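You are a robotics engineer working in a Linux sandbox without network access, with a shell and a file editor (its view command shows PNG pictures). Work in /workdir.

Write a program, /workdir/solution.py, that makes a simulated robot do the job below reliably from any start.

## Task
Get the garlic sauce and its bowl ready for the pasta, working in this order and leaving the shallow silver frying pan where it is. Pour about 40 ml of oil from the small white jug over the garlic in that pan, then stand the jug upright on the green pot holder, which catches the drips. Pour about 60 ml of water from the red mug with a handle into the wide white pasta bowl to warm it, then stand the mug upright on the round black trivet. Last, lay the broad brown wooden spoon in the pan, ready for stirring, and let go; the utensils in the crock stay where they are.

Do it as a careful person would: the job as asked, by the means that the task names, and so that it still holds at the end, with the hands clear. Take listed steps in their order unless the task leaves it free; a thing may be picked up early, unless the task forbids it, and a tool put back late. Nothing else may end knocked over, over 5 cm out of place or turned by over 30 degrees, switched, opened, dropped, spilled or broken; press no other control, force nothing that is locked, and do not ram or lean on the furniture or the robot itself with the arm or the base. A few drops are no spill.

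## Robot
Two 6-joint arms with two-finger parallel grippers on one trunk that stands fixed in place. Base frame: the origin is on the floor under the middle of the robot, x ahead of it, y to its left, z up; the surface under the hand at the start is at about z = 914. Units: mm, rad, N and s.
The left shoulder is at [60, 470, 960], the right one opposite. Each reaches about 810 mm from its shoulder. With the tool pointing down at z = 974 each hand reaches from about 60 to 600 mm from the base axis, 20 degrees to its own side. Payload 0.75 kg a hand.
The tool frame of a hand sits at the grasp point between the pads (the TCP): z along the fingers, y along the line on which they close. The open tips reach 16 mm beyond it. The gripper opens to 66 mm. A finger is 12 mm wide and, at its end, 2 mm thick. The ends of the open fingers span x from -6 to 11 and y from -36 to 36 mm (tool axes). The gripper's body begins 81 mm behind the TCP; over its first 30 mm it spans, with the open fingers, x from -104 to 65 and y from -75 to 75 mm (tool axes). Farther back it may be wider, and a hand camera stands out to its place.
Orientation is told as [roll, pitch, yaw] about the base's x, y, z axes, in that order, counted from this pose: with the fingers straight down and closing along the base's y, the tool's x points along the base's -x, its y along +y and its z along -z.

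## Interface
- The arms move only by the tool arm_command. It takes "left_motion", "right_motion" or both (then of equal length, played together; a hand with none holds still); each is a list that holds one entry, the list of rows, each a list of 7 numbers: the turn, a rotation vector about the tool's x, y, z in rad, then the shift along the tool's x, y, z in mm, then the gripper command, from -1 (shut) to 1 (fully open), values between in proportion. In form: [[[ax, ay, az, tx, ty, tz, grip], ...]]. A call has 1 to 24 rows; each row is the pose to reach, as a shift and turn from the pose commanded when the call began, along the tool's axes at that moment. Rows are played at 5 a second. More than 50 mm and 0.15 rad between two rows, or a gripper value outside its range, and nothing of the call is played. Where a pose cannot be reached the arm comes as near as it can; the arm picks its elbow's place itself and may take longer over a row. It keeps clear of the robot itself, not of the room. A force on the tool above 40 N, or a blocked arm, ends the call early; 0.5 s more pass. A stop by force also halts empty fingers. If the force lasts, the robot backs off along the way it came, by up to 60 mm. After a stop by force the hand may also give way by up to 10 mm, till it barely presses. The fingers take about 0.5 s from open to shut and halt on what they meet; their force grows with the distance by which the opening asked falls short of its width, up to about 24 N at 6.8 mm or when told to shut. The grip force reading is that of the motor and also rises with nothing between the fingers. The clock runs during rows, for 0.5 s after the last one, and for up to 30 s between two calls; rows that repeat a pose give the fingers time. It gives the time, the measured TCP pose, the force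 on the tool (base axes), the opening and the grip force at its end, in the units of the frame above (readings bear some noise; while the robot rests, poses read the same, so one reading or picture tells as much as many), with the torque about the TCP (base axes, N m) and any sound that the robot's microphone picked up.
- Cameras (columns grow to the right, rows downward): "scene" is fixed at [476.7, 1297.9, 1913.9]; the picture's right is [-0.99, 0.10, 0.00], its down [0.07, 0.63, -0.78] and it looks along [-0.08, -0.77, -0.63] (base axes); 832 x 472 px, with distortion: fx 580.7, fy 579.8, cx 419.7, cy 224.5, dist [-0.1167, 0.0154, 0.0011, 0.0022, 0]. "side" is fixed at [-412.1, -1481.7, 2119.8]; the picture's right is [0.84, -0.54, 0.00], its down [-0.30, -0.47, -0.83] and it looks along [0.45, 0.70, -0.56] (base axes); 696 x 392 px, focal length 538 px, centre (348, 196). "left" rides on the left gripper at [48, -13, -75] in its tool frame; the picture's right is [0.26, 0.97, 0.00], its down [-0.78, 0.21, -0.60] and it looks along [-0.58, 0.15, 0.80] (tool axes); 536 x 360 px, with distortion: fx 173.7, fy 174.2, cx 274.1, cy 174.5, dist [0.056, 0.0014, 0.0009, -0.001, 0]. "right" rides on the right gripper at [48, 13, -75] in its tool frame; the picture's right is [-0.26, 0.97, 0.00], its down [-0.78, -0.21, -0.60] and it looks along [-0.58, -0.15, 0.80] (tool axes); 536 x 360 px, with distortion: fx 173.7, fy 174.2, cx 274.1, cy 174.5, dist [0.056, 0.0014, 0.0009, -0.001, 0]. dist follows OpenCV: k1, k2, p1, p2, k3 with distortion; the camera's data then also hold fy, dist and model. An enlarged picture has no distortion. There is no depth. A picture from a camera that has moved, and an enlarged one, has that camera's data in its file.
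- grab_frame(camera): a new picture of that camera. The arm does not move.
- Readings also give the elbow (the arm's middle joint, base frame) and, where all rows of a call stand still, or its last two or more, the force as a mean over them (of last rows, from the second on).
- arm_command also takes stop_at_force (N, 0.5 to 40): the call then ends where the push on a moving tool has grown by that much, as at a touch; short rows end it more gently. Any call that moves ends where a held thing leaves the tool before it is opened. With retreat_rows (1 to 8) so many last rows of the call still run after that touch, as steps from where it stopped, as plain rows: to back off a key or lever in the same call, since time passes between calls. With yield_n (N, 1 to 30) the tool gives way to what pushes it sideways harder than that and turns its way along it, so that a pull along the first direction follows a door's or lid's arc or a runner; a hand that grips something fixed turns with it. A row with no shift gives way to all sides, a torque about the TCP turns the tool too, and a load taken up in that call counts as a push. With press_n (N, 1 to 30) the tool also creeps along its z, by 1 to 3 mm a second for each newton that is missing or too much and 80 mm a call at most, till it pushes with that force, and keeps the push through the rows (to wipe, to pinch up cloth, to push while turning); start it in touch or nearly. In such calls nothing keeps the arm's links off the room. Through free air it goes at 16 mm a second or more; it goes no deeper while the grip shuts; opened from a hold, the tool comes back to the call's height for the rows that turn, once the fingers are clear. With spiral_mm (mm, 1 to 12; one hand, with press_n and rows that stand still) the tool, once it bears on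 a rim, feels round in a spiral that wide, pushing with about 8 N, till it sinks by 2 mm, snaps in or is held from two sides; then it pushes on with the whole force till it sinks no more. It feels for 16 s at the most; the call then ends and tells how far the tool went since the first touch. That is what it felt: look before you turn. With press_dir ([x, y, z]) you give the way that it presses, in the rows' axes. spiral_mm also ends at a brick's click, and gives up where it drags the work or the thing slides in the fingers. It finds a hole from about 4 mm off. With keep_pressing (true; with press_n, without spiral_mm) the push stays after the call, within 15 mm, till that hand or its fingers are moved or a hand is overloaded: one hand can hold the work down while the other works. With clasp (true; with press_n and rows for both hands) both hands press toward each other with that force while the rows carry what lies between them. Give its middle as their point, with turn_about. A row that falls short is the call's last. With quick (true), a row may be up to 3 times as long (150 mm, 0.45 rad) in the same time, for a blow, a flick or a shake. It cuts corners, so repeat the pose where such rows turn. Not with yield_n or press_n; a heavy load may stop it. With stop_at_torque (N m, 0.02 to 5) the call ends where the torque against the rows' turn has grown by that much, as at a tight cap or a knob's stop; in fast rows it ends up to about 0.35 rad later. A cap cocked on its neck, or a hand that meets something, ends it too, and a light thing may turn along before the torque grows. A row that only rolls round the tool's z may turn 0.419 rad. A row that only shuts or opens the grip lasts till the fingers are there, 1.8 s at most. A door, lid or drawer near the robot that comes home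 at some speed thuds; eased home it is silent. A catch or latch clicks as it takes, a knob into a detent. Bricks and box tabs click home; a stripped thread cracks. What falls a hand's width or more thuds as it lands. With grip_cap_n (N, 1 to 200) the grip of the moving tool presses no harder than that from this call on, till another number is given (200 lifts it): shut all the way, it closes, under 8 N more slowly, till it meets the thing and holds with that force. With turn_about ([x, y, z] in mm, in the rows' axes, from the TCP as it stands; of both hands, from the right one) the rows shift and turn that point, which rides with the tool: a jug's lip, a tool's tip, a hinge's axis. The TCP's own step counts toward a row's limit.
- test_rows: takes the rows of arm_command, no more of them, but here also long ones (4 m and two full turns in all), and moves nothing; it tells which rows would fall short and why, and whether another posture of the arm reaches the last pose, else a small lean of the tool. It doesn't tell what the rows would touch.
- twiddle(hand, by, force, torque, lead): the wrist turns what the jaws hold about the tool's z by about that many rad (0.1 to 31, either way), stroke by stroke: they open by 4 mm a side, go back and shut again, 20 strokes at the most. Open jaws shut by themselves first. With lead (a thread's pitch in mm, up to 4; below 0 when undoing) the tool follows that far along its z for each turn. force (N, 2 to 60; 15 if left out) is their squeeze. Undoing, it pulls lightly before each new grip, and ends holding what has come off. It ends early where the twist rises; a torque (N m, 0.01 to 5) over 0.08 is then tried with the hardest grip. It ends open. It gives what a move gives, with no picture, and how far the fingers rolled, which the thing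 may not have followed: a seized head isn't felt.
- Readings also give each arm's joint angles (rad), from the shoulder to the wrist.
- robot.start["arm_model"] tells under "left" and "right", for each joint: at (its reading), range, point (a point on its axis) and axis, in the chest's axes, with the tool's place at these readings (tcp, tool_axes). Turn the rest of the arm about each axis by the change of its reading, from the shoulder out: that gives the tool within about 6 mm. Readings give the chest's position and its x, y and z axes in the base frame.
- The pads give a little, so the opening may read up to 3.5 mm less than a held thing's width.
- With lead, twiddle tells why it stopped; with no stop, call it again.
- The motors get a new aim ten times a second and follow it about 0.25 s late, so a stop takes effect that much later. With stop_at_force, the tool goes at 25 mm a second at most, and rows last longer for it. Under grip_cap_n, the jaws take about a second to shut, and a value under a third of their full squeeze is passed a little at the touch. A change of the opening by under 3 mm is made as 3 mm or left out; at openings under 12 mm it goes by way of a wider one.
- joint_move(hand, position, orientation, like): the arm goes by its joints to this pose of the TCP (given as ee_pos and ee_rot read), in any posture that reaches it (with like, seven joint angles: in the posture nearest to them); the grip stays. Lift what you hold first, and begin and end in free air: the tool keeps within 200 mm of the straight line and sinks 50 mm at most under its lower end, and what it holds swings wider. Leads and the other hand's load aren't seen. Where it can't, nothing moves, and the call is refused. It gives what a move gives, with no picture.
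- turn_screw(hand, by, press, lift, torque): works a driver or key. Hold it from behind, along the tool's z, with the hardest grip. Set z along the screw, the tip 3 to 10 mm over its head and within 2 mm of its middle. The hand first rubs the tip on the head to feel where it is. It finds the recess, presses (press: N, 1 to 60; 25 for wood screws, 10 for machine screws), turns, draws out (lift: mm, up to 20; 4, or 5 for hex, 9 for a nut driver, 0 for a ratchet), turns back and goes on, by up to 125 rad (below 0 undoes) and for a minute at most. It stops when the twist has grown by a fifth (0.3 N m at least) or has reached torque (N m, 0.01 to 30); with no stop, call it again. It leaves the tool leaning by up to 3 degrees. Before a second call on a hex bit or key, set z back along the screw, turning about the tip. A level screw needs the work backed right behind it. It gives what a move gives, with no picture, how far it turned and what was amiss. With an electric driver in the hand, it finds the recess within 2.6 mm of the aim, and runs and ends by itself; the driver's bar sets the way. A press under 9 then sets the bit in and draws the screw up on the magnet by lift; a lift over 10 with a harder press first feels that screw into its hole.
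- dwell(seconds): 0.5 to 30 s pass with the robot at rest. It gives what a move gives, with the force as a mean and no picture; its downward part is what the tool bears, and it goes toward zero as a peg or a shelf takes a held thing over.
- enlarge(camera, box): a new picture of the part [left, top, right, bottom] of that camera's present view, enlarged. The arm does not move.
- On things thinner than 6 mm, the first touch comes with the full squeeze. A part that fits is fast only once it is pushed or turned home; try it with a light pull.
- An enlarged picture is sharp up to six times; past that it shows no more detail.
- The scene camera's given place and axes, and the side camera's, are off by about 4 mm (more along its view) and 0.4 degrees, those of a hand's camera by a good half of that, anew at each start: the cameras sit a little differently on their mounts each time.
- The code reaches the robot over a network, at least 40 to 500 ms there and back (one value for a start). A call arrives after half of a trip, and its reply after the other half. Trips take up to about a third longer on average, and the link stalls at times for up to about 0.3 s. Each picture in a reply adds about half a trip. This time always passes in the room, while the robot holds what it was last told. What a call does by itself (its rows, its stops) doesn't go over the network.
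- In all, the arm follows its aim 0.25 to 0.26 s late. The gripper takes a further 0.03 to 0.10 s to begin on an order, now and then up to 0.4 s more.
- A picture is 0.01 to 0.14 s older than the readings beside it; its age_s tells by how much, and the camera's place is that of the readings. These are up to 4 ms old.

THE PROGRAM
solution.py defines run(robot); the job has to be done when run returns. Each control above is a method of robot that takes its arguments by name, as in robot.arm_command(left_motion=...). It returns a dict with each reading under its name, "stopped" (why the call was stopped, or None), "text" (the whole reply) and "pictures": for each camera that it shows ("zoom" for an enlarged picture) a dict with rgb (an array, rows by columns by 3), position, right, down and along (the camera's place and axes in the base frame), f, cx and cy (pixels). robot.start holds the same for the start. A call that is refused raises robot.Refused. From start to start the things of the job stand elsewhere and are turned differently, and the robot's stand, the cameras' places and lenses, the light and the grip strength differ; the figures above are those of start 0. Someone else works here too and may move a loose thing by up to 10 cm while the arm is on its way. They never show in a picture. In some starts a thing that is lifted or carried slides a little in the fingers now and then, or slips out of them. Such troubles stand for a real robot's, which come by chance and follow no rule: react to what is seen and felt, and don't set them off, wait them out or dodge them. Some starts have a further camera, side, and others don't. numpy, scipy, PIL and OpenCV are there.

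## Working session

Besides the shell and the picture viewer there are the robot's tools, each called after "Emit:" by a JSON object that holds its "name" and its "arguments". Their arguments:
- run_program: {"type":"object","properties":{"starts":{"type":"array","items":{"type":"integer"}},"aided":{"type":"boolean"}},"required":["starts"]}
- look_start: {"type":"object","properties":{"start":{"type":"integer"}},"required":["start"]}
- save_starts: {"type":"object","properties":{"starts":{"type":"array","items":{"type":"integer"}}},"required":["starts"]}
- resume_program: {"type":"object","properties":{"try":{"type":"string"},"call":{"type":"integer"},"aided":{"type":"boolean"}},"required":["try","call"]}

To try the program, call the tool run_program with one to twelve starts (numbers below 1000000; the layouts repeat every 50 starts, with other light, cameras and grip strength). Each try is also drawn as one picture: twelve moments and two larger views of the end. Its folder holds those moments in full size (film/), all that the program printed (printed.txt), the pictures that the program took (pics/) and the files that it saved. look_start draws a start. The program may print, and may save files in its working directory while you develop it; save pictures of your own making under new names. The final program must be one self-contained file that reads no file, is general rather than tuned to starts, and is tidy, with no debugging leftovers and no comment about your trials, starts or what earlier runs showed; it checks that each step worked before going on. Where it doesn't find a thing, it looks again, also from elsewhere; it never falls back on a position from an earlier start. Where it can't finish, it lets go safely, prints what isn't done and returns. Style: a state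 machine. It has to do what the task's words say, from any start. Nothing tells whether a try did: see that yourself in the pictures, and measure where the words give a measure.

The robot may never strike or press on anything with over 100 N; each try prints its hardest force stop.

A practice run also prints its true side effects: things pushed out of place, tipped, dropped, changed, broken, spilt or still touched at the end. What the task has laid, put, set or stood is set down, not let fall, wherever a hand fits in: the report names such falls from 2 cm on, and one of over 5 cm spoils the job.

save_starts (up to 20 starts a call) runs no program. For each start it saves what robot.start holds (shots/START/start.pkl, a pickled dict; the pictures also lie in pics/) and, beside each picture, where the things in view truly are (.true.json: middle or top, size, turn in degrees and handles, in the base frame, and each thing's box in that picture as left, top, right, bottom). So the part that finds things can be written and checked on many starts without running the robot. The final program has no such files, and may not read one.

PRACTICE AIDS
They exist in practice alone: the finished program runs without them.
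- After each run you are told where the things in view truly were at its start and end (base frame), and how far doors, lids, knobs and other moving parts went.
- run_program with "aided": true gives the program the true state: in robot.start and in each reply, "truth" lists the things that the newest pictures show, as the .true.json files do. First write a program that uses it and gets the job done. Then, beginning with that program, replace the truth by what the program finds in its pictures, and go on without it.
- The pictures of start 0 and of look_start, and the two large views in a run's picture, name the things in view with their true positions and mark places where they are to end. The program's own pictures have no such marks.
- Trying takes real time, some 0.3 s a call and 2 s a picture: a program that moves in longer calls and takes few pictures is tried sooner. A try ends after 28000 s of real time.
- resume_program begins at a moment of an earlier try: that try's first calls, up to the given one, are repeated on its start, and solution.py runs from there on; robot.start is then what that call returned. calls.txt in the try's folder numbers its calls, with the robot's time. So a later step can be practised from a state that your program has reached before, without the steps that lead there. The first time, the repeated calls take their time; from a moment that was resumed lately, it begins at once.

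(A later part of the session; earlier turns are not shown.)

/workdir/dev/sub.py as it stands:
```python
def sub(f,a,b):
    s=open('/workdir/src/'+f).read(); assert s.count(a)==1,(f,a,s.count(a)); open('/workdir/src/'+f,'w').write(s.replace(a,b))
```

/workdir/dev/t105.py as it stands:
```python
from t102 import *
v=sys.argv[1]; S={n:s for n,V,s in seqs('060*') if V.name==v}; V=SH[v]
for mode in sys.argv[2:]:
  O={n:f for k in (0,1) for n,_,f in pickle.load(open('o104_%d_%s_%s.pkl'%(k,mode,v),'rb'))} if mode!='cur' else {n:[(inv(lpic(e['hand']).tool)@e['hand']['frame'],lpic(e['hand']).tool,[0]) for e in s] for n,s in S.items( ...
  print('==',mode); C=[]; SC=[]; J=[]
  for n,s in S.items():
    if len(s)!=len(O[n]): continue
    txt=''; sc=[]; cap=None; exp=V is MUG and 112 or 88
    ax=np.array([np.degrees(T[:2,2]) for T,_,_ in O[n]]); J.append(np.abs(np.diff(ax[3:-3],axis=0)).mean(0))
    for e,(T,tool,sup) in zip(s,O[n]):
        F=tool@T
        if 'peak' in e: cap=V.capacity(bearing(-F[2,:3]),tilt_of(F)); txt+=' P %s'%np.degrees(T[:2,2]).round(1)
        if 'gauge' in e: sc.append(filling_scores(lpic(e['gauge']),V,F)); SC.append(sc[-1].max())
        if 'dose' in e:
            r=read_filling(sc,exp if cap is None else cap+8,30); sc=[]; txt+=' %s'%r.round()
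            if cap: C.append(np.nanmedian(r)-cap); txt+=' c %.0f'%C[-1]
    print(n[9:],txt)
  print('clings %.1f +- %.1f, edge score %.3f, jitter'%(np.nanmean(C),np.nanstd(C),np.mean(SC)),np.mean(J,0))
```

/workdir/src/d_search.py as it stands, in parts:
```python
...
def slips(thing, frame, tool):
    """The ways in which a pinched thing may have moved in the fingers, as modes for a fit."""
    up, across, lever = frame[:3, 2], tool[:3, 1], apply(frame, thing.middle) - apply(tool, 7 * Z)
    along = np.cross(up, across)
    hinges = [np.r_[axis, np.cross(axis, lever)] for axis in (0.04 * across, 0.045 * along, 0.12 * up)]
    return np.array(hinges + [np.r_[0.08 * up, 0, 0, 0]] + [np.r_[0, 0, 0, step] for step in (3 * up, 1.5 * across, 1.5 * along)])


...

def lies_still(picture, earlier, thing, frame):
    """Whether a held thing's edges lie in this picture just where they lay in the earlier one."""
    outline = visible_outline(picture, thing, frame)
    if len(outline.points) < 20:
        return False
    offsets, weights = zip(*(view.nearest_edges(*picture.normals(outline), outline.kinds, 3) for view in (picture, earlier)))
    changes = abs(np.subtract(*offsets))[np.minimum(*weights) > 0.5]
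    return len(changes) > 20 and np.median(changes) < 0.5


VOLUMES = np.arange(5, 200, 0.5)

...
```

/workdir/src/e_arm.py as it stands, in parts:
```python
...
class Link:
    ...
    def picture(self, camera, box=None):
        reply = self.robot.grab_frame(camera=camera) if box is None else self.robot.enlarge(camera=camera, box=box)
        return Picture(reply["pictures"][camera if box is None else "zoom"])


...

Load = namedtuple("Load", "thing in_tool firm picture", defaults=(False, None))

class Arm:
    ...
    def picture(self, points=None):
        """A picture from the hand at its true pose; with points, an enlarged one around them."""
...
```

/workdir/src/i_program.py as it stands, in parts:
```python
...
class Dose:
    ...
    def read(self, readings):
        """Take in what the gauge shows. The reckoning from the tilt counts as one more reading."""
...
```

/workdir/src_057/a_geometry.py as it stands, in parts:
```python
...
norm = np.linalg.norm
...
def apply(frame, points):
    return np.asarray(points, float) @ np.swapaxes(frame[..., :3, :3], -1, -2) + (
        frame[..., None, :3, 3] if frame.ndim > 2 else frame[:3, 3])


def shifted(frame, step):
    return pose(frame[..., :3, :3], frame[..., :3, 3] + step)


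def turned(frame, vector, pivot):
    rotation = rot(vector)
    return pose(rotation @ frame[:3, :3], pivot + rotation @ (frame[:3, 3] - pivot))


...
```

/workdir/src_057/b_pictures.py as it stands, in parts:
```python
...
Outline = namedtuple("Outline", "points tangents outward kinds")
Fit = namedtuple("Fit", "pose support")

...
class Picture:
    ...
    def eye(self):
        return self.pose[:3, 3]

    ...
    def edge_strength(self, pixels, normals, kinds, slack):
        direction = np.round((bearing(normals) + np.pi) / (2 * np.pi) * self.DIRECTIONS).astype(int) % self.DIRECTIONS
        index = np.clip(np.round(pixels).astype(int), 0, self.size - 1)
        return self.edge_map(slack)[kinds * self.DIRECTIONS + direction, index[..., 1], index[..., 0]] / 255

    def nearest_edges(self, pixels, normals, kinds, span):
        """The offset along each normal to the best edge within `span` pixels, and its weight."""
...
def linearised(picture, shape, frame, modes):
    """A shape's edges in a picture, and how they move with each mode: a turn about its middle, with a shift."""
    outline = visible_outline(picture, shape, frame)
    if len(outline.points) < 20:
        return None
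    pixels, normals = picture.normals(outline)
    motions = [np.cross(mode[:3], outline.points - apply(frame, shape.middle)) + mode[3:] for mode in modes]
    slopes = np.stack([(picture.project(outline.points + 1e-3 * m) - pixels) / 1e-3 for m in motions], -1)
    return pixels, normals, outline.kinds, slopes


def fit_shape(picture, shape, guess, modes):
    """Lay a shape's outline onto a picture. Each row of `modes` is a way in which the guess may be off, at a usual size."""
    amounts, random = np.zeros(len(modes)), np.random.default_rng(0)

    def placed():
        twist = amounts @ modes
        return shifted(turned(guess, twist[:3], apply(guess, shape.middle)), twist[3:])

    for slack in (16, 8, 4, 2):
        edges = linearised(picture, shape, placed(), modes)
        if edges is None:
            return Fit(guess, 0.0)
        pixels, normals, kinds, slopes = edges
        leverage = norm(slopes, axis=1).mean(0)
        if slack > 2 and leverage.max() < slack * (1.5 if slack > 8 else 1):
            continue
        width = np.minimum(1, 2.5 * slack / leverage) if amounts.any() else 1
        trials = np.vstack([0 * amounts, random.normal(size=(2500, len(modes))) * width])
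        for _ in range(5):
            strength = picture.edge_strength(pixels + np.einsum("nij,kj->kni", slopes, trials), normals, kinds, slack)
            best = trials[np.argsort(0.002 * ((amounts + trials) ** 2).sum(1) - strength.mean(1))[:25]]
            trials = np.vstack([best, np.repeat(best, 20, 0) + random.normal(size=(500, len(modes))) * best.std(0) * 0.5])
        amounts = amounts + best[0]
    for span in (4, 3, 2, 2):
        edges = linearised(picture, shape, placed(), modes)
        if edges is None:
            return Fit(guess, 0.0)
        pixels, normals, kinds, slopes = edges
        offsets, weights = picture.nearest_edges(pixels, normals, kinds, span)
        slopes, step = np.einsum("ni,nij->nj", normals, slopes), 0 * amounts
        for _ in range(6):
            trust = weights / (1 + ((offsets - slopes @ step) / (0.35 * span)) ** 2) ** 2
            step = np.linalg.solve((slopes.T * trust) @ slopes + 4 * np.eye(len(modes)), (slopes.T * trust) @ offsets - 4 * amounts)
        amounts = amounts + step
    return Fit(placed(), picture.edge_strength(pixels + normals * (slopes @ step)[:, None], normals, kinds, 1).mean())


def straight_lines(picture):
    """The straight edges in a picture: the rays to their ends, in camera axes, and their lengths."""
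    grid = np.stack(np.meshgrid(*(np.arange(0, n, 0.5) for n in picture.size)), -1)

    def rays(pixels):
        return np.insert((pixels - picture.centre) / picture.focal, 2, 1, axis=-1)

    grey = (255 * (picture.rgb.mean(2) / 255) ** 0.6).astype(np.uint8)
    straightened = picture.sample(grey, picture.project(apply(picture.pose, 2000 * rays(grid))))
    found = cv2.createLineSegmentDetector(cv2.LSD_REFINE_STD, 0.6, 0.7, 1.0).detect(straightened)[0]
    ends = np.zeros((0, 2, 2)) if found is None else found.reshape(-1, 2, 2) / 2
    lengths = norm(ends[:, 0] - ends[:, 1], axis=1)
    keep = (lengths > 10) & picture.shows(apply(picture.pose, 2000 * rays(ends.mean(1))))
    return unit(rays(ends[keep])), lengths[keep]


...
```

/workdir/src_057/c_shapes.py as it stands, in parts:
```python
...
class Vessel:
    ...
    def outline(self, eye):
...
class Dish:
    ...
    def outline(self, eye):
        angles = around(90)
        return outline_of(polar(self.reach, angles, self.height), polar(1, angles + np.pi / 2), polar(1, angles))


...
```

```bash
cd /workdir; cat src/h_cook.py
```

```text
# ---------------------------------------------------------------- skills

# Postures, as joint angles: out of the way, five views that set all joints differently, and views over the worktop.
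PARK = np.array([-1.5, -0.6, 1.7, 0, 1.7, 0])
VIEWS = np.array([[0.1, -0.45, 1.55, 0, 1.4, 0], [0.75, -0.3, 1.35, 0.6, 1.75, 1.3], [0.65, -0.3, 1.35, -0.6, 1.75, -1.5],
                  [0.5, -0.45, 1.6, 0.1, 1.1, 2.9], [0.9, -0.25, 1.45, -0.3, 1.0, -2.6]])
LOOKOUTS = np.array([[waist, -0.1, 1.25, 0, bend, 0] for bend in (1.5, 1.95) for waist in (0.1, 0.65, -0.45, 1.05)])
LOW_LOOKOUT = np.array([-0.92, 2.32, 0, 0.78, 0])    # all joints but the waist
POUR_TILTS = (1.02, 1.47)
LIFT = 45


class Cook:
    """What the robot can do. Each skill raises Trouble if it does not work out."""

    def __init__(self, robot):
        self.link = Link(robot)
        self.arms = {side: Arm(self.link, side) for side in SHOULDER}
        self.kitchen = Kitchen(self.link, self.arms)
        self.places, self.searches = self.kitchen.places, Counter()
        self.tipped = None    # the pour along whose path the held vessel is tilted, and how it lay in the hand at first

    # with empty hands

    def calibrate(self, arm):
        arm.line_views.clear()
        pictures = []
        for joints in VIEWS:
            arm.swing(joints)
            pictures.append(arm.picture())
            arm.sight_lines(pictures[-1])
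        arm.sight_fingertips(pictures)
        arm.search_errors()
        arm.swing(PARK)

    def travel(self, arm, joints):
        """Swing to a posture, by way of high ones if the direct way is not free."""
        def high(posture):
            return np.r_[posture[0], -0.45, 1.45, posture[3], min(posture[4], 1.7), posture[5]]

        start, blocks = arm.joints, self.kitchen.blocks()
        if abs(joints - start).max() < 0.06:
            return
        for way in ([joints], [high(joints), joints], [high(start), joints], [high(start), high(joints), joints]):
            postures = np.concatenate([np.linspace(a, b, 30) for a, b in zip([start] + way, way)])
            free = arm_clearance(arm.side, postures, arm.tool_at(postures), blocks)
            if (free > np.minimum(35, np.where(np.arange(len(free)) < len(free) / 2, free[0], free[-1]) - 3)).all():
                break
        for posture in way:
            arm.swing(posture)

    def back_off(self, arm):
        """Let go of whatever is between the fingers, and draw them out from among the things."""
        arm.load, self.tipped = None, None
        if arm.grip == -1 and arm.gap > 2:
            arm.set_grip(max(arm.gap + 10, Vessel.opening), 5)
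        for height in (70, 45):
            if arm.tool[2, 3] < COUNTER + 160 and arm.joints_for(hover(arm.tool, height))[1] > 0:
                return arm.go(hover(arm.tool, height), mm=8)

    def search(self, shape, side):
        """Look for a thing with the hand's camera and the fixed ones. Each search begins at another lookout."""
        arm = self.arms[side]
        self.searches[shape] += 1
        for joints in np.roll(LOOKOUTS, 1 - self.searches[shape], axis=0):
            self.travel(arm, joints)
            if arm.grip < 1:
                arm.set_grip(66)
            views = [arm.overview()] + ([] if isinstance(shape, Utensil) else self.kitchen.views())
            if self.kitchen.find(shape, views, worktop(side)):
                return self.look_across(arm, shape) if isinstance(shape, Utensil) else None
        raise Trouble(f"the {shape.name} was not found")

    def look_across(self, arm, utensil):
        """Measure how a utensil is rolled, which shows well only from low down."""
        place = self.places[utensil]
        self.travel(arm, np.r_[MIRROR[arm.side] * bearing(place[:3, 3] - SHOULDER[arm.side]), LOW_LOOKOUT])
        picture = arm.picture(apply(place, utensil.grown(30)))
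        fit = fit_utensil(picture, utensil, place @ pose(spin(X, np.add.outer([0, np.pi], [0, 0.25, -0.25, 0.5, -0.5]).ravel())), 10)
        note("across", utensil.name, "support %.2f" % fit.support, "shift", difference(place, fit.pose) * [57, 57, 57, 1, 1, 1], fit.pose[:3, 2], picture=picture, shape=utensil, frame=fit.pose)
        if fit.support > utensil.least_support:
            self.places[utensil] = fit.pose

    def look_at(self, arm, thing, doubt):
        """Measure a resting thing with the hand's camera; its pose as seen from this hand."""
        place, tool = self.places[thing], arm.tool
        picture = arm.picture(apply(place, thing.hull))
        if isinstance(thing, Utensil):
            fit = fit_utensil(picture, thing, [place, place @ pose(spin(X, np.pi))][:1 + (doubt > 8)], doubt)
        elif doubt > 8:
            fit = recognise(picture, thing, place, 0.03, doubt)
        else:
            fit = fit_shape(picture, thing, place, np.diag([0.012, 0.012, 0.05, doubt, doubt, 0.7 * doubt]))
        note("look", thing.name, "support %.2f" % fit.support, "shift", difference(place, fit.pose) * [57, 57, 57, 1, 1, 1], picture=picture, shape=thing, frame=fit.pose)
        if fit.support < thing.least_support:
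            del self.places[thing]
            raise Trouble(f"the {thing.name} is not where it was")
        if isinstance(thing, Vessel):
            arm.sight(picture, fit.pose, upright(fit.pose, place[2, 3]), [0.02, 0.02, 1, 50, 50, 3])
        seen = arm.tool @ inv(tool) @ fit.pose
        self.places[thing] = upright(seen, place[2, 3]) if isinstance(thing, Vessel) else seen
        return seen

    def approach(self, leg):
        planner, tool = leg.planner, self.places[leg.planner.thing] @ leg.grasp
        heights = [h for h in (130, 105, 80) if planner.margin(np.array([[hover(tool, h), hover(tool)]]))[0] > 0] + [55]
        self.travel(planner.arm, planner.arm.joints_for(hover(tool, heights[0] + 8))[0])
        self.look_at(planner.arm, planner.thing, 12)

    def take(self, leg):
        """Steer the fingers to the grasp by sight, and shut them."""
        arm, thing = leg.planner.arm, leg.planner.thing
        seen = self.places[thing]
        arm.set_grip(thing.opening)
        for height in (50, 0) if isinstance(thing, Vessel) else (50, 22, 0):
            for _ in range(4):
                aim = hover(seen @ leg.grasp, height)
                arm.go(aim, mm=12)
                may_touch = isinstance(thing, Utensil) and not height    # the tips may stand on what it lies on
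                arm.settle(hover(aim, max((arm.tool - aim)[2, 3], 0) * may_touch))
                seen = self.look_at(arm, thing, 4)
                miss = difference(np.eye(4), inv(arm.tool) @ hover(seen @ leg.grasp, height))
                note("miss", miss * [57, 57, 57, 1, 1, 1], self.link.readings[arm.side + "_contact_force"])
                distance = norm(miss[3:] * [1, 1, 0.5])
                if distance < 2.5 + height / 30 and norm(miss[:3]) < 0.035:
                    break
        if distance > 6:
            raise Trouble(f"the fingers did not get round the {thing.name}")
        arm.set_grip(0, 5)
        note("gap", arm.gap)
        arm.load = Load(thing, inv(arm.tool) @ seen)
        if not thing.gaps[0] < arm.gap < thing.gaps[1] or not self.feel(arm):
            arm.load = None
            del self.places[thing]
            raise Trouble(f"the fingers missed the {thing.name}")

    # with a load

    @staticmethod
    def holds(arm):
        return arm.load is not None and arm.gap > 1.5

    @staticmethod
    def on_edge(arm):
        """Whether a utensil has rolled so that the pads hold its faces. It is safe there, but the camera can't measure it."""
        return isinstance(arm.load.thing, Utensil) and arm.gap < 14

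    def feel(self, arm):
        """Measure how the held thing lies in the fingers; whether the picture shows a firm hold."""
        thing, frame, tool = arm.load.thing, arm.carried, arm.tool
        if not self.holds(arm):
            raise Trouble(f"the {thing.name} slipped out of the fingers")
        if self.on_edge(arm):
            along = unit(arm.load.in_tool[:3, 0] * [1, 0, 1])
            rolled = np.column_stack([along, np.cross(Y, along), Y])
            arm.load = Load(thing, pose(rolled, -rolled @ thing.hold[:3, 3]), True)
            return True
        picture = arm.picture()
        if arm.load.firm and arm.load.picture and lies_still(picture, arm.load.picture, thing, frame):
            note("in hand", "still", "tilt %.1f gap %.1f" % (np.degrees(tilt_of(frame)), arm.gap), picture=picture, shape=thing, frame=frame)
            return True
        fit = fit_in_hand(picture, thing, frame, tool)
        note("in hand", "support %.2f" % fit.support, difference(np.eye(4), inv(frame) @ fit.pose)[:3] * 57, "tip", apply(inv(fit.pose) @ tool, 7 * Z), "tilt %.1f gap %.1f" % (np.degrees(tilt_of(fit.pose)), arm.gap), picture=picture, shape=thing, frame=fit.pose)
        shown = fit.support > 0.26
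        in_tool = inv(tool) @ fit.pose if shown else arm.load.in_tool
        by_the_brim = isinstance(thing, Vessel) and apply(inv(in_tool), 16 * Z)[2] > thing.height - 9
        arm.load = Load(thing, in_tool, shown and not by_the_brim, picture)
        return arm.load.firm

    @staticmethod
    def is_awkward(arm):
        """Whether the fresh hold is unfit for carrying: at the end of the arm's reach, or with a fingertip barely on the edge."""
        thing, grasp = arm.load.thing, inv(arm.load.in_tool)
        if isinstance(thing, Vessel):
            return lever(arm.side, arm.joints) > LONGEST_LEVER or np.pi - tilt_of(grasp) > 0.8
        depths = apply(grasp, [(3, side * arm.gap / 2, 16) for side in (1, -1)])[:, 2] * np.sign(grasp[2, 2])
        note("depths", depths)
        return depths.min() < 5 < np.ptp(depths) and not Cook.on_edge(arm)

    def draw_out(self, planner):
        """Draw the pinched thing into the open and toward the shoulder, and let go of it there."""
        arm, thing, in_tool, start = planner.arm, planner.thing, planner.arm.load.in_tool, planner.arm.tool
        place, arm.load = self.places.pop(thing), None
        steps = planner.slide(start, place, self.kitchen.stove[0, 3] - FRONT_EDGE)
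        note("slide", steps[-1])
        arm.follow(shifted(start, np.vstack([np.linspace(0, steps[0], 4), steps])))
        if isinstance(thing, Vessel):
            self.places[thing] = upright(arm.tool @ in_tool, COUNTER)
        self.back_off(arm)

    def lift(self, planner):
        """Lift the thing gently, square to it and toward the shoulder if the arm is stretched; how far it slid in the fingers."""
        arm, before, pulls = planner.arm, planner.arm.load.in_tool, np.array([0, 15, 30, 50])
        up = arm.carried[:3, 2] * np.sign(arm.carried[2, 2]) if abs(arm.carried[2, 2]) > 0.8 else -arm.tool[:3, 2]
        ends = shifted(arm.tool, LIFT * up + np.outer(pulls, homeward(arm.side, arm.tool[:3, 3])))[:, None]
        margins = planner.margin(ends, ends @ arm.load.in_tool if isinstance(planner.thing, Vessel) else None)
        arm.bear(between(arm.tool, ends[np.argmax(np.minimum(margins, 0.3) - pulls / 1000), 0], 5, 0.1), 0.008)
        self.feel(arm)
        return norm(apply(arm.load.in_tool - before, planner.thing.middle))

    def carry(self, planner, end, short):
        """Carry the held thing toward a pose, and stop so many mm short of it."""
        arm = planner.arm
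        for care in np.arange(2, planner.care - 0.6, -0.5):
            frames = Planner(arm, planner.thing, planner.blocks, care).route(inv(arm.load.in_tool), arm.carried, end)
            if frames is not None:
                far = np.flatnonzero(norm((frames - end)[:, :3, 3], axis=1) >= short)
                arm.bear(frames[:far.max(initial=0) + 1] @ inv(arm.load.in_tool), 0.025)
                return self.feel(arm)
        raise Trouble(f"no way was found for the {planner.thing.name}")

    def tip(self, arm, pour, tilt, speed=0.07):
        """Tilt the held vessel along the pour's path, let it come to rest, and see how it hangs."""
        if not arm.load.firm:
            raise Trouble(f"the {arm.load.thing.name} has slid in the fingers")
        self.tipped = self.tipped or (pour, arm.load.in_tool)
        arm.follow(tilting(arm.load.thing, pour, arm.tool, arm.load.in_tool, tilt, speed))
        self.feel(arm)

    def tip_back(self, arm):
        """Bring the tilted vessel level. If it has slid so that this is out of reach, the hand goes back as it came."""
        pour, as_it_came = self.tipped
        ways = [tilting(arm.load.thing, pour, arm.tool, in_tool, 0.0, 0.07) for in_tool in (arm.load.in_tool, as_it_came)]
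        arm.go(max(ways, key=lambda way: min(arm.joints_for(way)[1].min(), 0)), 48, 0.1)
        self.tipped = None
        self.feel(arm)

    def steady(self, planner):
        """Bring the held thing level and clear of what is under it."""
        arm = planner.arm
        self.feel(arm)
        if self.tipped and tilt_of(arm.carried) > 0.25:
            self.tip_back(arm)
        elif arm.load.firm and arm.carried[2, 3] < COUNTER + (40 if isinstance(arm.load.thing, Vessel) else 75):
            self.lift(planner)
        self.tipped = None

    def gauge(self, arm, pour, expected, doubt):
        """Read the held vessel's filling at the tilts that bring the liquid's edge to each of its marks."""
        vessel, volume, scores = arm.load.thing, expected, []
        inside = vessel.inner_wall(np.array([[30], [vessel.height]]), around(12)).reshape(-1, 3)
        for mark in vessel.marks:
            self.tip(arm, pour, vessel.tilt_for(pour.lip, volume, mark))
            picture = arm.picture(apply(arm.carried, inside))
            scores.append(filling_scores(picture, vessel, arm.carried) * arm.load.firm)
            readings = read_filling(scores, expected, doubt)
            volume = np.nanmedian(np.r_[readings, volume])
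            note("gauge", mark, tilt_of(arm.carried), VOLUMES[scores[-1].argmax()], scores[-1].max(), picture=picture, shape=vessel, frame=arm.carried)
        return readings

    def pour_down_to(self, arm, pour, capacity):
        """Ease the vessel to the tilt at which it has this capacity, as far as the range allows; the capacity reached."""
        vessel, in_tool, tilts = arm.load.thing, arm.load.in_tool, np.linspace(*POUR_TILTS, 40)
        tilt = np.interp(-capacity, [-vessel.capacity(pour.lip, tilt) for tilt in tilts], tilts)
        self.tip(arm, pour, tilt - 0.04, 0.025)
        lag = np.clip(tilt - 0.04 - tilt_of(arm.tool @ in_tool), 0, 0.03)
        self.tip(arm, pour, tilt + lag, 0.025)
        self.link.move("dwell", seconds=3)
        note("PEAK", np.degrees(tilt), np.degrees(tilt_of(arm.carried)), np.degrees(lag))
        return vessel.capacity(pour.lip, np.clip(tilt_of(arm.carried), tilt - 0.04, tilt + 0.04))

    def lower(self, arm, frame, deepest=25):
        """Lower the held thing until it rests, which should be in this pose. The soft arm then lags behind its aim."""
        tool = frame @ inv(arm.load.in_tool)
        arm.bear(between(arm.tool, shifted(tool, 10 * Z), 5, 0.1), 0.008)
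        for depth in np.arange(-7, deepest, 3):
            before = arm.tool[2, 3]
            arm.follow([shifted(tool, -depth * Z)] * 2)
            height = arm.tool[2, 3] - tool[2, 3]
            note("lower", depth, (arm.tool - tool)[:3, 3], self.link.readings[arm.side + "_contact_force"])
            if height + depth > 3.5 + max(height, 0) / 2 and before - arm.tool[2, 3] < 1.5:
                return arm.follow([arm.tool] * 2)
        raise Trouble(f"nothing was felt under the {arm.load.thing.name}")

    def set_down(self, arm, frame):
        """Stand the held vessel down. If it hangs askew, it is levelled only once the edge of its foot is down."""
        vessel, hanging = arm.load.thing, arm.carried
        if tilt_of(hanging) > 0.08:
            edge = polar(vessel.profile(0), bearing(-hanging[2, :3]))
            arm.bear(between(arm.tool, shifted(arm.tool, apply(frame, edge) - apply(hanging, edge)), 5, 0.1), 0.008)
        self.lower(arm, frame)
        self.feel(arm)
        if tilt_of(arm.carried) > 0.15:
            raise Trouble(f"the {vessel.name} does not stand level")
        self.places[vessel] = upright(arm.carried, frame[2, 3])
        self.back_off(arm)

    def lay_down(self, arm, frame):
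        """Lay the held utensil down: by feel if it is on edge, else by sight. It may roll flat as it touches."""
        utensil, tool = arm.load.thing, frame @ inv(arm.load.in_tool)
        if self.on_edge(arm):
            self.lower(arm, shifted(frame, 15 * Z), 50)
        else:
            arm.go(shifted(tool, 8 * Z), mm=5)
            with suppress(Trouble):
                arm.go([shifted(tool, -2 * Z)] * 3, mm=3)
        note("laid", (arm.tool - tool)[:3, 3], arm.gap)
        flat = frame @ pose(spin(X, -np.arctan2(frame[2, 1], frame[2, 2])))
        self.places[utensil] = shifted(flat, -28 * abs(frame[2, 1]) * Z)
        self.back_off(arm)
```

```bash
cd /workdir; cat src/i_program.py; cat dev/t102.py dev/e26.py dev/lib.py dev/ss.sh dev/none.py
```

```text
# ---------------------------------------------------------------- the state machine

class State(Enum):
    CALIBRATE = auto()
    SURVEY = auto()
    PLAN = auto()
    APPROACH = auto()
    TAKE = auto()
    CARRY = auto()
    GAUGE = auto()
    POUR = auto()
    PLACE = auto()
    RECOVER = auto()
    GIVE_UP = auto()
    END = auto()


@dataclass
class Dose:
    """A pour, and what is known of it so far. All but `amount` are volumes as the gauge reads them."""
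    liquid: str
    target: Dish
    amount: float
    scale: float                # ml for each unit of the gauge
    usual: float                # the filling to expect
    clings: float               # what stays in the vessel beyond its capacity
    full: np.ndarray = None     # the readings before the first round
    capacity: float = None      # that which the last round went down to, if it ran to its end
    poured: float = 0.0
    rounds: int = 0
    checked: bool = True        # whether the gauge was read after the last round

    @property
    def missing(self):
        return self.amount / self.scale - self.poured

    @property
    def left(self):
        return self.usual if self.full is None else self.full.mean() - self.poured

    @property
    def done(self):
        return self.checked and (self.missing < 0.07 * self.amount or self.rounds > 4)

    def begin_round(self):
        """The capacity to go down to. Each round aims a little short, since too much can't be taken back."""
        self.capacity, self.checked, self.rounds = None, False, self.rounds + 1
        return self.left - 0.8 * self.missing - self.clings

    def end_round(self, capacity):
        self.capacity, self.poured = capacity, max(self.poured, self.full.mean() - capacity - self.clings)

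    def read(self, readings):
        """Take in what the gauge shows. The reckoning from the tilt counts as one more reading."""
        seen, self.checked = np.isfinite(readings), True
        if self.full is None:
            self.full = np.where(seen, readings, np.median(readings[seen]) if seen.any() else self.usual)
        elif self.capacity is not None:
            differences = (self.full - readings)[seen]
            self.poured = np.median([*differences[abs(differences - self.poured) < 22], self.poured])
            self.clings = self.left - self.capacity
        elif seen.any() and self.rounds:
            self.poured = max(self.poured, np.median((self.full - readings)[seen]))


@dataclass
class Job:
    """What is to be done with one thing, and the arm on its side."""
    thing: object
    side: str
    goal: Dish
    dose: Dose = None
    placed: bool = False    # whether the thing was set down gently after it was last taken

    @property
    def pours(self):
        return self.dose is not None and not self.dose.done


class Program:
    PATIENCE = 10    # troubles and changes of plan, for each job
    TIME = 1100      # seconds, after which nothing is tried again

    def __init__(self, robot):
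        self.cook = Cook(robot)
        self.arms, self.kitchen, self.places = self.cook.arms, self.cook.kitchen, self.cook.places
        self.jobs = [Job(JUG, "left", HOLDER, Dose("oil", PAN, 40, scale=0.92, usual=88, clings=4)),
                     Job(MUG, "left", TRIVET, Dose("water", BOWL, 60, scale=0.96, usual=112, clings=12)),
                     Job(SPOON, "right", PAN)]
        self.job, self.leg, self.calibrated, self.setbacks = self.jobs[0], None, set(), Counter()

    def run(self):
        state = State.CALIBRATE
        while state is not State.END:
            note("STATE", state.name, self.job.thing.name)
            try:
                state = getattr(self, state.name.lower())()
            except (Trouble, self.cook.link.robot.Refused) as trouble:
                print(f"{state.name}: {trouble}")
                state = self.again(State.RECOVER)
        for job in self.jobs:
            if job.dose and job.dose.missing > 0.2 * job.dose.amount:
                print(f"Not done: about {job.dose.missing:.0f} ml of {job.dose.liquid} are missing in the {job.dose.target.name}.")
            if not self.is_on_goal(job):
                print(f"Not done: the {job.thing.name} is not known to rest on the {job.goal.name}.")

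    def again(self, state):
        self.setbacks[self.job.thing] += 1
        in_time = self.cook.link.readings["t"] < self.TIME
        return state if self.setbacks[self.job.thing] <= self.PATIENCE and in_time else State.GIVE_UP

    @property
    def arm(self):
        """The arm of the present leg."""
        return self.leg.planner.arm if self.leg else self.arms[self.job.side]

    def is_on_goal(self, job):
        if job.thing not in self.places or job.goal not in self.places or self.arm.load and self.arm.load.thing is job.thing:
            return False
        place, goal = self.places[job.thing], self.places[job.goal]
        return apart(place, goal) < (55 if isinstance(job.thing, Vessel) else job.goal.reach)

    def is_done(self, job):
        return not job.pours and job.placed and self.is_on_goal(job)

    def has_moved(self, dish):
        return self.kitchen.has_moved(dish, self.kitchen.views() + [self.arm.overview()])

    # the states

    def calibrate(self):
        """Learn each arm's errors while the other is parked."""
        self.arms["right"].swing(PARK)
        for side, arm in self.arms.items():
            if side not in self.calibrated:
                self.cook.calibrate(arm)
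                self.calibrated.add(side)
        return State.SURVEY

    def survey(self):
        """With the arms out of the way, see where the things are, and take up the first job that is open."""
        self.park()
        views = self.kitchen.views()
        for shape in (PAN, BOWL, TRIVET, HOLDER, MUG, JUG):
            side = "right" if shape is PAN else "left"
            if shape in self.places:
                self.kitchen.has_moved(shape, views)
            elif not self.kitchen.find(shape, views, worktop(side)):
                self.cook.search(shape, side)
                self.park()
        open_jobs = [job for job in self.jobs if not self.is_done(job)]
        if not open_jobs:
            return State.END
        self.job, self.leg = open_jobs[0], None
        if self.job.thing not in self.places:
            self.cook.search(self.job.thing, self.job.side)
        return State.SURVEY if self.is_done(self.job) else State.PLAN

    def plan(self):
        """Choose the next leg. A thing that has slid too far in the fingers for the job is put down, to be taken anew."""
        job, load = self.job, self.arm.load
        goals = self.kitchen.goals(job.thing, job.goal, job.side)
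        pouring = (job.dose.target, self.places[job.dose.target], POUR_TILTS) if job.pours else None
        leg = self.cheapest_leg(goals, pouring) if not load or load.firm else None
        leg = leg or self.way_out()
        if leg.planner.arm is not self.arm:
            self.park()
        self.leg = leg
        return State.CARRY if load else State.APPROACH

    def approach(self):
        planned = self.places[self.job.thing]
        self.cook.approach(self.leg)
        change = difference(planned, self.places[self.job.thing])
        as_planned = norm(change[:3]) < (0.15 if isinstance(self.job.thing, Vessel) else 0.05) and norm(change[3:]) < 18
        return State.TAKE if as_planned else self.again(State.PLAN)

    def take(self):
        """Take the thing up. If it can't be carried safely so, it is only drawn out or put back, to be taken anew."""
        thing, self.job.placed = self.job.thing, False
        place, choosy = self.places[thing], self.setbacks[thing] < self.PATIENCE / 2
        self.cook.take(self.leg)
        if self.leg.place is None or choosy and self.cook.is_awkward(self.arm) and can_slide(thing, place):
            self.cook.draw_out(self.leg.planner)
            return self.again(State.SURVEY)
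        slid = self.cook.lift(self.leg.planner) > 11 and isinstance(thing, Vessel)
        if not self.arm.load.firm or choosy and slid:
            self.leg = self.leg._replace(pour=None, place=self.places[thing])
            return State.PLACE
        return State.PLAN

    def carry(self):
        """Carry the thing to where it pours or is set down, and make sure that its destination is still there."""
        job, leg = self.job, self.leg
        end, short = (tilted(job.thing, leg.pour, 0.0), 0) if leg.pour else (leg.place, LIFT)
        self.cook.carry(leg.planner, end, short)
        if self.has_moved(job.dose.target if leg.pour else job.goal):
            return self.again(State.PLAN)
        return State.GAUGE if leg.pour else State.PLACE

    def gauge(self):
        dose = self.job.dose
        readings = self.cook.gauge(self.arm, self.leg.pour, dose.left, 30 if dose.capacity is None else 10)
        dose.read(readings)
        note("DOSE", readings, dose.poured, dose.clings)
        if not dose.done:
            return State.POUR
        self.cook.tip_back(self.arm)
        return State.PLAN

    def pour(self):
        dose = self.job.dose
        if self.has_moved(dose.target):
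            raise Trouble(f"the {dose.target.name} has been moved")
        dose.end_round(self.cook.pour_down_to(self.arm, self.leg.pour, dose.begin_round()))
        return State.GAUGE

    def place(self):
        (self.cook.set_down if isinstance(self.job.thing, Vessel) else self.cook.lay_down)(self.arm, self.leg.place)
        self.job.placed = True
        self.cook.look_at(self.arm, self.job.thing, 12)
        return State.SURVEY if self.is_done(self.job) else self.again(State.SURVEY)

    def recover(self):
        """Get back to a state from which to plan anew: the thing level in the hand, or the hands empty and clear."""
        if len(self.calibrated) < len(self.arms):
            return State.CALIBRATE
        if self.cook.holds(self.arm):
            self.cook.steady(self.leg.planner)
            return State.PLAN
        if self.arm.load:
            self.places.pop(self.job.thing, None)
        self.cook.back_off(self.arm)
        return State.SURVEY

    def give_up(self):
        """Put back what is still in the hand, or else set it down where it is, and clear the hands."""
        arm, thing = self.arm, self.job.thing
        for step in (self.put_back, self.put_back, self.put_down, self.put_down):
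            with suppress(Trouble):
                if self.cook.holds(arm):
                    step(arm, thing)
        with suppress(Trouble):
            if not self.cook.holds(arm):
                self.cook.back_off(arm)
                self.park()
        return State.END

    # shared steps

    def cheapest_leg(self, goals, pouring):
        """Narrower margins and changes of grasp are for when nothing else will do."""
        thing, load = self.job.thing, self.arm.load
        blocks, rests = self.kitchen.blocks(thing), self.kitchen.rests(thing)
        start, held = (self.arm.carried, inv(load.in_tool)) if load else (self.places[thing], None)
        arms = sorted(self.arms.values(), key=lambda arm: arm is not self.arm)
        least, best = np.inf, None
        for care, regrasps in ((1, 0), (0.5, 0), (0, 0), (1, 1), (0.5, 1), (0, 1), (-0.5, 0), (-0.5, 1)):
            penalty = (3 if load else 6) * (1 - care)
            if penalty + 7 * regrasps + 4 < least and (len(rests.frames) or not regrasps):
                planners = [Planner(arm, thing, blocks, care) for arm in arms[:1 + regrasps]]
                cost, leg = next_leg(planners, start, goals, rests if regrasps else NOWHERE, pouring, held)
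                note("plan", care, regrasps, cost, describe(leg))
                if cost + penalty < least:
                    least, best = cost + penalty, leg
        return best

    def way_out(self):
        """A leg that leaves the held thing where it was taken from or on its goal, as is nearer. With empty hands, a mere grasp."""
        job, load, place = self.job, self.arm.load, self.places[self.job.thing]
        goals = self.kitchen.goals(job.thing, job.goal, job.side) if load else NOWHERE
        frames = np.concatenate([place[None], goals.frames])
        stands = Stands(frames, np.r_[0, goals.costs] + apart(frames, self.arm.carried if load else place) / 30)
        leg = (load or can_slide(job.thing, place)) and self.cheapest_leg(stands, None)
        if not leg:
            if not load:
                del self.places[job.thing]
            raise Trouble(f"no way was found for the {job.thing.name}")
        return leg if load else leg._replace(place=None)

    def put_back(self, arm, thing):
        self.cook.steady(self.leg.planner)
        self.leg = self.way_out()
        self.cook.carry(self.leg.planner, self.leg.place, LIFT)
        self.cook.lower(arm, self.leg.place)
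        self.cook.back_off(arm)

    def put_down(self, arm, thing):
        frame = level(thing, arm.carried)
        self.cook.lower(arm, shifted(frame, -15 * Z), frame[2, 3] - PLATE)
        self.cook.back_off(arm)

    def park(self):
        for arm in self.arms.values():
            self.cook.travel(arm, PARK)


def run(robot):
    Program(robot).run()
from lib import *
import re,os,warnings; warnings.simplefilter('ignore')
def seqs(pat):
  for d in sorted(glob.glob('/workdir/runs/'+pat)):
    if not os.path.exists(d+'/log.pkl'): continue
    L=pickle.load(open(d+'/log.pkl','rb')); S=[]
    for l in open(d+'/notes.txt'):
        w=l.split(); m=re.search(r'#(\d+)',l)
        if w[2]=='gap': S.append([])
        if w[2]=='in': S[-1].append(dict(hand=L[int(m.group(1))],fixed=[],still='still' in l,i=int(m.group(1))))
        if w[2]=='fixed': S[-1][-1]['fixed'].append(L[int(m.group(1))])
        if w[2]=='gauge': S[-1][-1]['gauge']=L[int(m.group(1))]
        if w[2]=='PEAK': S[-1][-1]['peak']=1
        if w[2]=='DOSE': S[-1][-1]['dose']=np.array([float(x) for x in re.search(r'\[(.*)\]',l).group(1).split()])
    for s in S: yield d[14:],SH[s[0]['hand']['shape']],s
def ffit(l,V):
    p=lpic(l); f=fit_shape(p,V,l['frame'],np.diag([.07,.07,.07,7,7,7])); f=fit_shape(p,V,f.pose,np.diag([.04,.04,.04,3,3,7])); return f
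if __name__=='__main__':
  out=[]
  for n,V,s in list(seqs('060*'))[int(sys.argv[1])::2]:
    for e in s: e['fits']=[ffit(l,V) for l in e['fixed']]
    out.append((n,V.name,[[tuple(f) for f in e['fits']] for e in s]))
  pickle.dump(out,open('o102_%s.pkl'%sys.argv[1],'wb'))
def run2(robot):
    p=Program(robot); p.jobs=p.jobs[:2]; c=p.cook; feel0=c.feel; wide={}
    def feel(arm):
        r=feel0(arm)
        if c.tipped or arm.load.picture is not getattr(c,'lastpic',None):
            for cam in c.kitchen.cameras:
                if cam not in wide: wide[cam]=c.kitchen.picture(cam)
                pic=wide[cam].closer(apply(arm.carried,1.2*(arm.load.thing.hull-arm.load.thing.middle)+arm.load.thing.middle))
                note('fixed',cam,picture=pic,shape=arm.load.thing,frame=arm.carried,tool=arm.tool)
        c.lastpic=arm.load.picture
        return r
    c.feel=feel
    p.run()
import sys,glob,pickle,time
sys.path.insert(0,'/workdir/dev')
for _f in sorted(glob.glob('/workdir/src/[a-y]_*.py')): exec(compile(open(_f).read(),_f,'exec'))
from common import *
np.set_printoptions(precision=2,suppress=True,linewidth=170)
def axis_of(t,off):
    a=np.radians(t['yaw']); return pose(spin(Z,a),[*(np.array(t['centre'][:2])-off*np.array([np.cos(a),np.sin(a)])),t['foot_top_z'][0]])
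def tpose(T,v): return axis_of(T['milk jug'],17) if v is JUG else axis_of(T['mug'],19)
def dots(pic,P,col=(0,255,255),k=1,im=None,gam=.7):
    if im is None: im=cv2.resize((255*(pic.rgb/255.)**gam).astype(np.uint8),None,fx=k,fy=k,interpolation=cv2.INTER_CUBIC)
    for u in pic.project(P):
        if np.abs(u).max()<5000: cv2.circle(im,tuple(np.round(((u+.5)*k-.5)*8).astype(int)),7,col,-1,cv2.LINE_AA,3)
    return im
def show(pic,shape,T,**kw): return dots(pic,visible_outline(pic,shape,T).points,**kw)
def runlog(pat):
    d=sorted(glob.glob('/workdir/runs/'+pat))[-1]; L=pickle.load(open(d+'/log.pkl','rb'))
    return L
def pic_of(l):
    d=dict(l['pic']); d['rgb']=cv2.imdecode(d['rgb'],1); return Picture(d)
def logtruth(L):
    T={}
    for l in L:
        for t in l['truth'] or []: T.setdefault(t['name'],t)
    return T
S10=[52,55,56,59,60,71,73,74,80,83]
class FakeLink:
    def __init__(s,L): s.L=L; s.cur=None
    def set(s,l): s.cur=l; s.readings=dict(l['read'])
    def picture(s,camera,box=None): return pic_of(s.cur)
def fake_arm(L,side):
    link=FakeLink(L); l=[l for l in L if l['camera']==side and not l['zoom']][0]; link.set(l); d=dict(l['pic']); d['rgb']=cv2.imdecode(d['rgb'],1)
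    link.readings['pictures']={side:d}; return Arm(link,side)
def tplaces(T):
    def at(n,yaw=0,d=(0,0,0)): return pose(spin(Z,yaw),[*T[n]['centre'][:2],914])@pose(position=d)
    return {JUG:tpose(T,JUG),MUG:tpose(T,MUG),PAN:at('frying pan',0,(48,89,0)),BOWL:at('pasta bowl'),TRIVET:at('trivet'),HOLDER:at('pot holder',np.radians(T['pot holder']['yaw']),(0,-11,0))}
SH={s.name:s for s in (JUG,MUG,PAN,BOWL,TRIVET,HOLDER,SPOON)}
def lpic(l):
    p=pic_of(l)
    if 'pose' in l:
        p.pose=l['pose']
        if l['camera'] in SHOULDER:
            c=l['camera']; mount=l['mount'][c]; r=l['read']; rp=pose(Rotation.from_euler("xyz",r[c+'_ee_rot']).as_matrix()@DOWN,r[c+'_ee_pos'])
            tool=p.pose@inv(pic_of(l).pose)@rp; p.tool=tool
            p.hidden=lambda q: behind_fingers(apply(inv(tool),q),mount[:3,3],r[c+'_finger_gap'])
    return p
def sheet(run,idx,name='a.png',n=3,w=420,mark=True,gam=.7):
    L=runlog(run) if isinstance(run,str) else run; ims=[]
    for i in idx:
        l=L[i]; p=lpic(l); k=w/max(p.size)
        im=cv2.resize((255*(p.rgb/255.)**gam).astype(np.uint8),None,fx=k,fy=k,interpolation=cv2.INTER_AREA)
        if mark and l.get('shape') in SH: im=show(p,SH[l['shape']],l['frame'],k=k,im=im)
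        ims.append(label(im,i))
    save(name,grid(ims,n))
exec('def describe'+open('/workdir/dev/hook.py').read().split('def describe')[1].split('run2=run')[0])
VERBOSE=[]
def note(*a,**k):
    if VERBOSE: print(*a)
#!/bin/sh
# very short summary of runs
for d in /workdir/runs/$1*; do echo "== $d $(tail -1 $d/calls.txt | cut -d' ' -f2)s"; grep -e DOSE $d/notes.txt | cut -c15- | sed 's/  */ /g' | awk '{$NF=sprintf("%.0f",$NF); $(NF-1)=sprintf("%.0f",$(NF-1)); printf "%s; ",$0}'; echo; cut -c1-150 $d/printed.txt | head -${2:-8}; done
```

```bash
cd /workdir/dev; export OMP_NUM_THREADS=1; (time python3 t104.py 0 n1 mug) 2>&1 | tail -3 & (python3 t104.py 1 n1 mug); wait; python3 t105.py mug n n1
```

```text
real	0m46.412s
user	0m44.063s
sys	0m2.109s
== n
121  [108. 108. 108.] P [17.3  3.1] [59. 58. 58.] c 10 P [16.6  3.1] [38. 38. 40.] c 1
127  [118. 118. 116.] P [18.   0.5] [80. 80. 79.] c 6 P [17.5 -0. ] [58. 58. 57.] c 5
129  [96. 97. 96.] P [24.7 -0.3] [56. 56. 56.] c -1 P [24.3 -0.3] [40. 42. 42.] c 1
131  [97. 96. 94.] P [15.6  3.8] [44. 42. 42.] c 5 P [15.3  4. ] [35. 35. 35.] c 7
132  [105. 104. 102.] P [15.5  1.5] [64. 64. 64.] c 8 P [14.5  1.3] [52. 52. 52.] c 8
137  [96. 96. 95.] P [17.1 -3.7] [42. 43. 43.] c 7 P [16.8 -4.3] [33. 34. 32.] c 7
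clings 5.3 +- 3.1, edge score 0.561, jitter [0.41 0.38]
== n1
121  [108. 110. 108.] P [18.  3.] [58. 57. 60.] c 10 P [16.7  3.2] [40. 40. 40.] c 2
127  [116. 116. 116.] P [16.8  1. ] [76. 78. 76.] c 0 P [17.5 -0.1] [58. 58. 56.] c 5
129  [97. 97. 96.] P [24.8 -0.2] [55. 56. 56.] c -1 P [24.5 -0.3] [41. 42. 42.] c 1
131  [97. 97. 94.] P [16.6  4.1] [44. 45. 42.] c 8 P [16.3  3.8] [36. 35. 35.] c 9
132  [100. 103. 104.] P [15.4  1.9] [64. 64. 64.] c 7 P [14.4  2.2] [51. 50. 52.] c 3
137  [98. 96. 94.] P [16.6 -3.1] [42. 42. 42.] c 8 P [16.2 -3.9] [33. 33. 32.] c 8
clings 5.0 +- 3.6, edge score 0.554, jitter [0.57 0.54]
```

```bash
cd /workdir/dev; export OMP_NUM_THREADS=1; (time python3 t104.py 0 n jug) 2>&1 | tail -3 & (python3 t104.py 1 n jug); wait; python3 t105.py jug cur n
```

```text
real	1m7.950s
user	1m4.824s
sys	0m2.310s
== cur
121  [87. 86. 81.] P [-8.4  7.1] [52. 45. 44.] c 1 P [-11.2   8. ] [48. 41. 42.] c -2 P [-13.    7.2] [50. 42. 42.] c 1 P [-13.    7.2] [43. 35. 38.] c -1
127  [86. 86. 84.] P [-7.9  8.5] [52. 52. 52.] c 6 P [-7.8  8.5] [50. 43. 42.] c 5
129  [94. 90. 86.] P [-11.7   4.7] [64. 59. 57.] c 6 P [-11.7   4.7] [52. 46. 48.] c 7
131  [96. 94. 89.] P [-7.9  7.3] [60. 59. 56.] c 4 P [-7.6  7.6] [54. 50. 50.] c 1
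132  [80. 74. 69.] P [-8.4  7.3] [42. 38. 38.] c 3 P [-8.4  7.2] [34. 30. 30.] c 1
137  [92. 89. 94.] P [-7.8  7.6] [60. 56. 53.] c 3 P [-7.5  7.8] [49. 50. 46.] c 2
clings 2.6 +- 2.6, edge score 0.369, jitter [0.14 0.13]
== n
121  [88. 86. 81.] P [-8.8  7. ] [51. 44. 44.] c 1 P [-10.6   7.1] [49. 42. 38.] c 2 P [-13.7   6.3] [51. 40. 41.] c 2 P [-13.4   6.2] [44. 36. 36.] c 1
127  [86. 86. 84.] P [-8.2  8.6] [51. 50. 48.] c 4 P [-8.4  8.3] [45. 40. 40.] c 2
129  [91. 88. 85.] P [-10.9   4.9] [58. 54. 54.] c 2 P [-11.6   5.1] [46. 44. 44.] c 2
131  [96. 94. 88.] P [-7.8  7.8] [61. 58. 56.] c 2 P [-7.9  7.1] [56. 52. 50.] c 4
132  [80. 71. 69.] P [-8.4  7.7] [40. 38. 38.] c 1 P [-8.6  7.7] [34. 31. 31.] c 0
137  [90. 89. 93.] P [-8.2  7.5] [62. 59. 61.] c 7 P [-8.4  7.6] [52. 50. 48.] c 2
clings 2.3 +- 1.7, edge score 0.366, jitter [0.34 0.26]
```

```bash
cd /workdir; cp -r src src_060; cd dev; cat > /tmp/ed1.py <<'EOF'
import sys; sys.path.insert(0,'/workdir/dev')
from sub import sub
import re
s=open('/workdir/src/b_pictures.py').read()
a=s.index('def fit_shape('); b=s.index('def straight_lines(')
new='''def fit_shape(picture, shape, guess, modes):
    """Lay a shape's outline onto a picture. Each row of `modes` is a way in which the guess may be off, at a usual size."""
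    return fit_views([picture], shape, guess, [modes])


def fit_views(pictures, shape, guess, modes):
    """Fit a shape to several pictures at once, with modes for each. The pose and the support are those in the first."""
    amounts, random = np.zeros(len(modes[0])), np.random.default_rng(0)

    def placed(ways):
        twist = amounts @ ways
        return shifted(turned(guess, twist[:3], apply(guess, shape.middle)), twist[3:])

    def edges():
        found = [linearised(picture, shape, placed(ways), ways) for picture, ways in zip(pictures, modes)]
        return found[0] and [view for view in found if view]

    def strength(view, steps, slack):
        return view.picture.edge_strength(view.pixels + np.tensordot(steps, view.slopes, (-1, -1)), view.normals, view.kinds, slack)

    for slack in (16, 8, 4, 2):
        views = edges()
        if not views:
            return Fit(guess, 0.0)
        leverage = np.max([norm(view.slopes, axis=1).mean(0) for view in views], axis=0)
        if slack > 2 and leverage.max() < slack * (1.5 if slack > 8 else 1):
            continue
        width = np.minimum(1, 2.5 * slack / leverage) if amounts.any() else 1
        trials = np.vstack([0 * amounts, random.normal(size=(2500, len(amounts))) * width])
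        for _ in range(5):
            scores = np.hstack([strength(view, trials, slack) for view in views]).mean(1)
            best = trials[np.argsort(0.002 / len(views) * ((amounts + trials) ** 2).sum(1) - scores)[:25]]
            trials = np.vstack([best, np.repeat(best, 20, 0) + random.normal(size=(500, len(amounts))) * best.std(0) * 0.5])
        amounts = amounts + best[0]
    for span in (4, 3, 2, 2):
        views = edges()
        if not views:
            return Fit(guess, 0.0)
        offsets, weights = np.hstack([view.picture.nearest_edges(view.pixels, view.normals, view.kinds, span) for view in views])
        slopes, step = np.vstack([np.einsum("ni,nij->nj", view.normals, view.slopes) for view in views]), 0 * amounts
        for _ in range(6):
            weighted = slopes.T * weights / (1 + ((offsets - slopes @ step) / (0.35 * span)) ** 2) ** 2
            step = np.linalg.solve(weighted @ slopes + 4 * np.eye(len(amounts)), weighted @ offsets - 4 * amounts)
        amounts = amounts + step
    return Fit(placed(modes[0]), strength(views[0], step, 1).mean())


'''
open('/workdir/src/b_pictures.py','w').write(s[:a]+new+s[b:])
sub('b_pictures.py','    return pixels, normals, outline.kinds, slopes\n','    return Edges(picture, pixels, normals, outline.kinds, slopes)\n')
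sub('b_pictures.py','Fit = namedtuple(','Edges = namedtuple("Edges", "picture pixels normals kinds slopes")\nFit = namedtuple(')
s=open('/workdir/src/d_search.py').read()
a=s.index('def lies_still('); b=s.index('VOLUMES = ')
new='''def fit_from_aside(picture, others, thing, frame, tool):
    """Refine a pinched thing's pose with pictures from fixed cameras. They tell well how it is tilted, but not where it is."""
    views = [picture]
    for other in others:
        fit = fit_shape(other, thing, frame, np.diag([0.05, 0.05, 0.05, 7, 7, 7]))
        if fit.support > 0.15:
            other.pose = shifted(other.pose, apply(frame - fit.pose, thing.middle))
            views.append(other)
    hinges, shifts = slips(thing, frame, tool), np.eye(6)[3:]
    modes = [np.vstack([hinges * [1, 1, 1, *[view is picture] * 3], *(shifts * (view is other) for other in views[1:])])
             for view in views]
    return fit_views(views, thing, frame, modes).pose


'''
open('/workdir/src/d_search.py','w').write(s[:a]+new+s[b:])
sub('e_arm.py','Load = namedtuple("Load", "thing in_tool firm picture", defaults=(False, None))','Load = namedtuple("Load", "thing in_tool firm", defaults=(False,))')
EOF
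python3 /tmp/ed1.py; grep -n "linearised\|lies_still\|load.picture" /workdir/src/*.py
```

```text
/workdir/src/b_pictures.py:126:def linearised(picture, shape, frame, modes):
/workdir/src/b_pictures.py:151:        found = [linearised(picture, shape, placed(ways), ways) for picture, ways in zip(pictures, modes)]
/workdir/src/h_cook.py:159:        if arm.load.firm and arm.load.picture and lies_still(picture, arm.load.picture, thing, frame):
```

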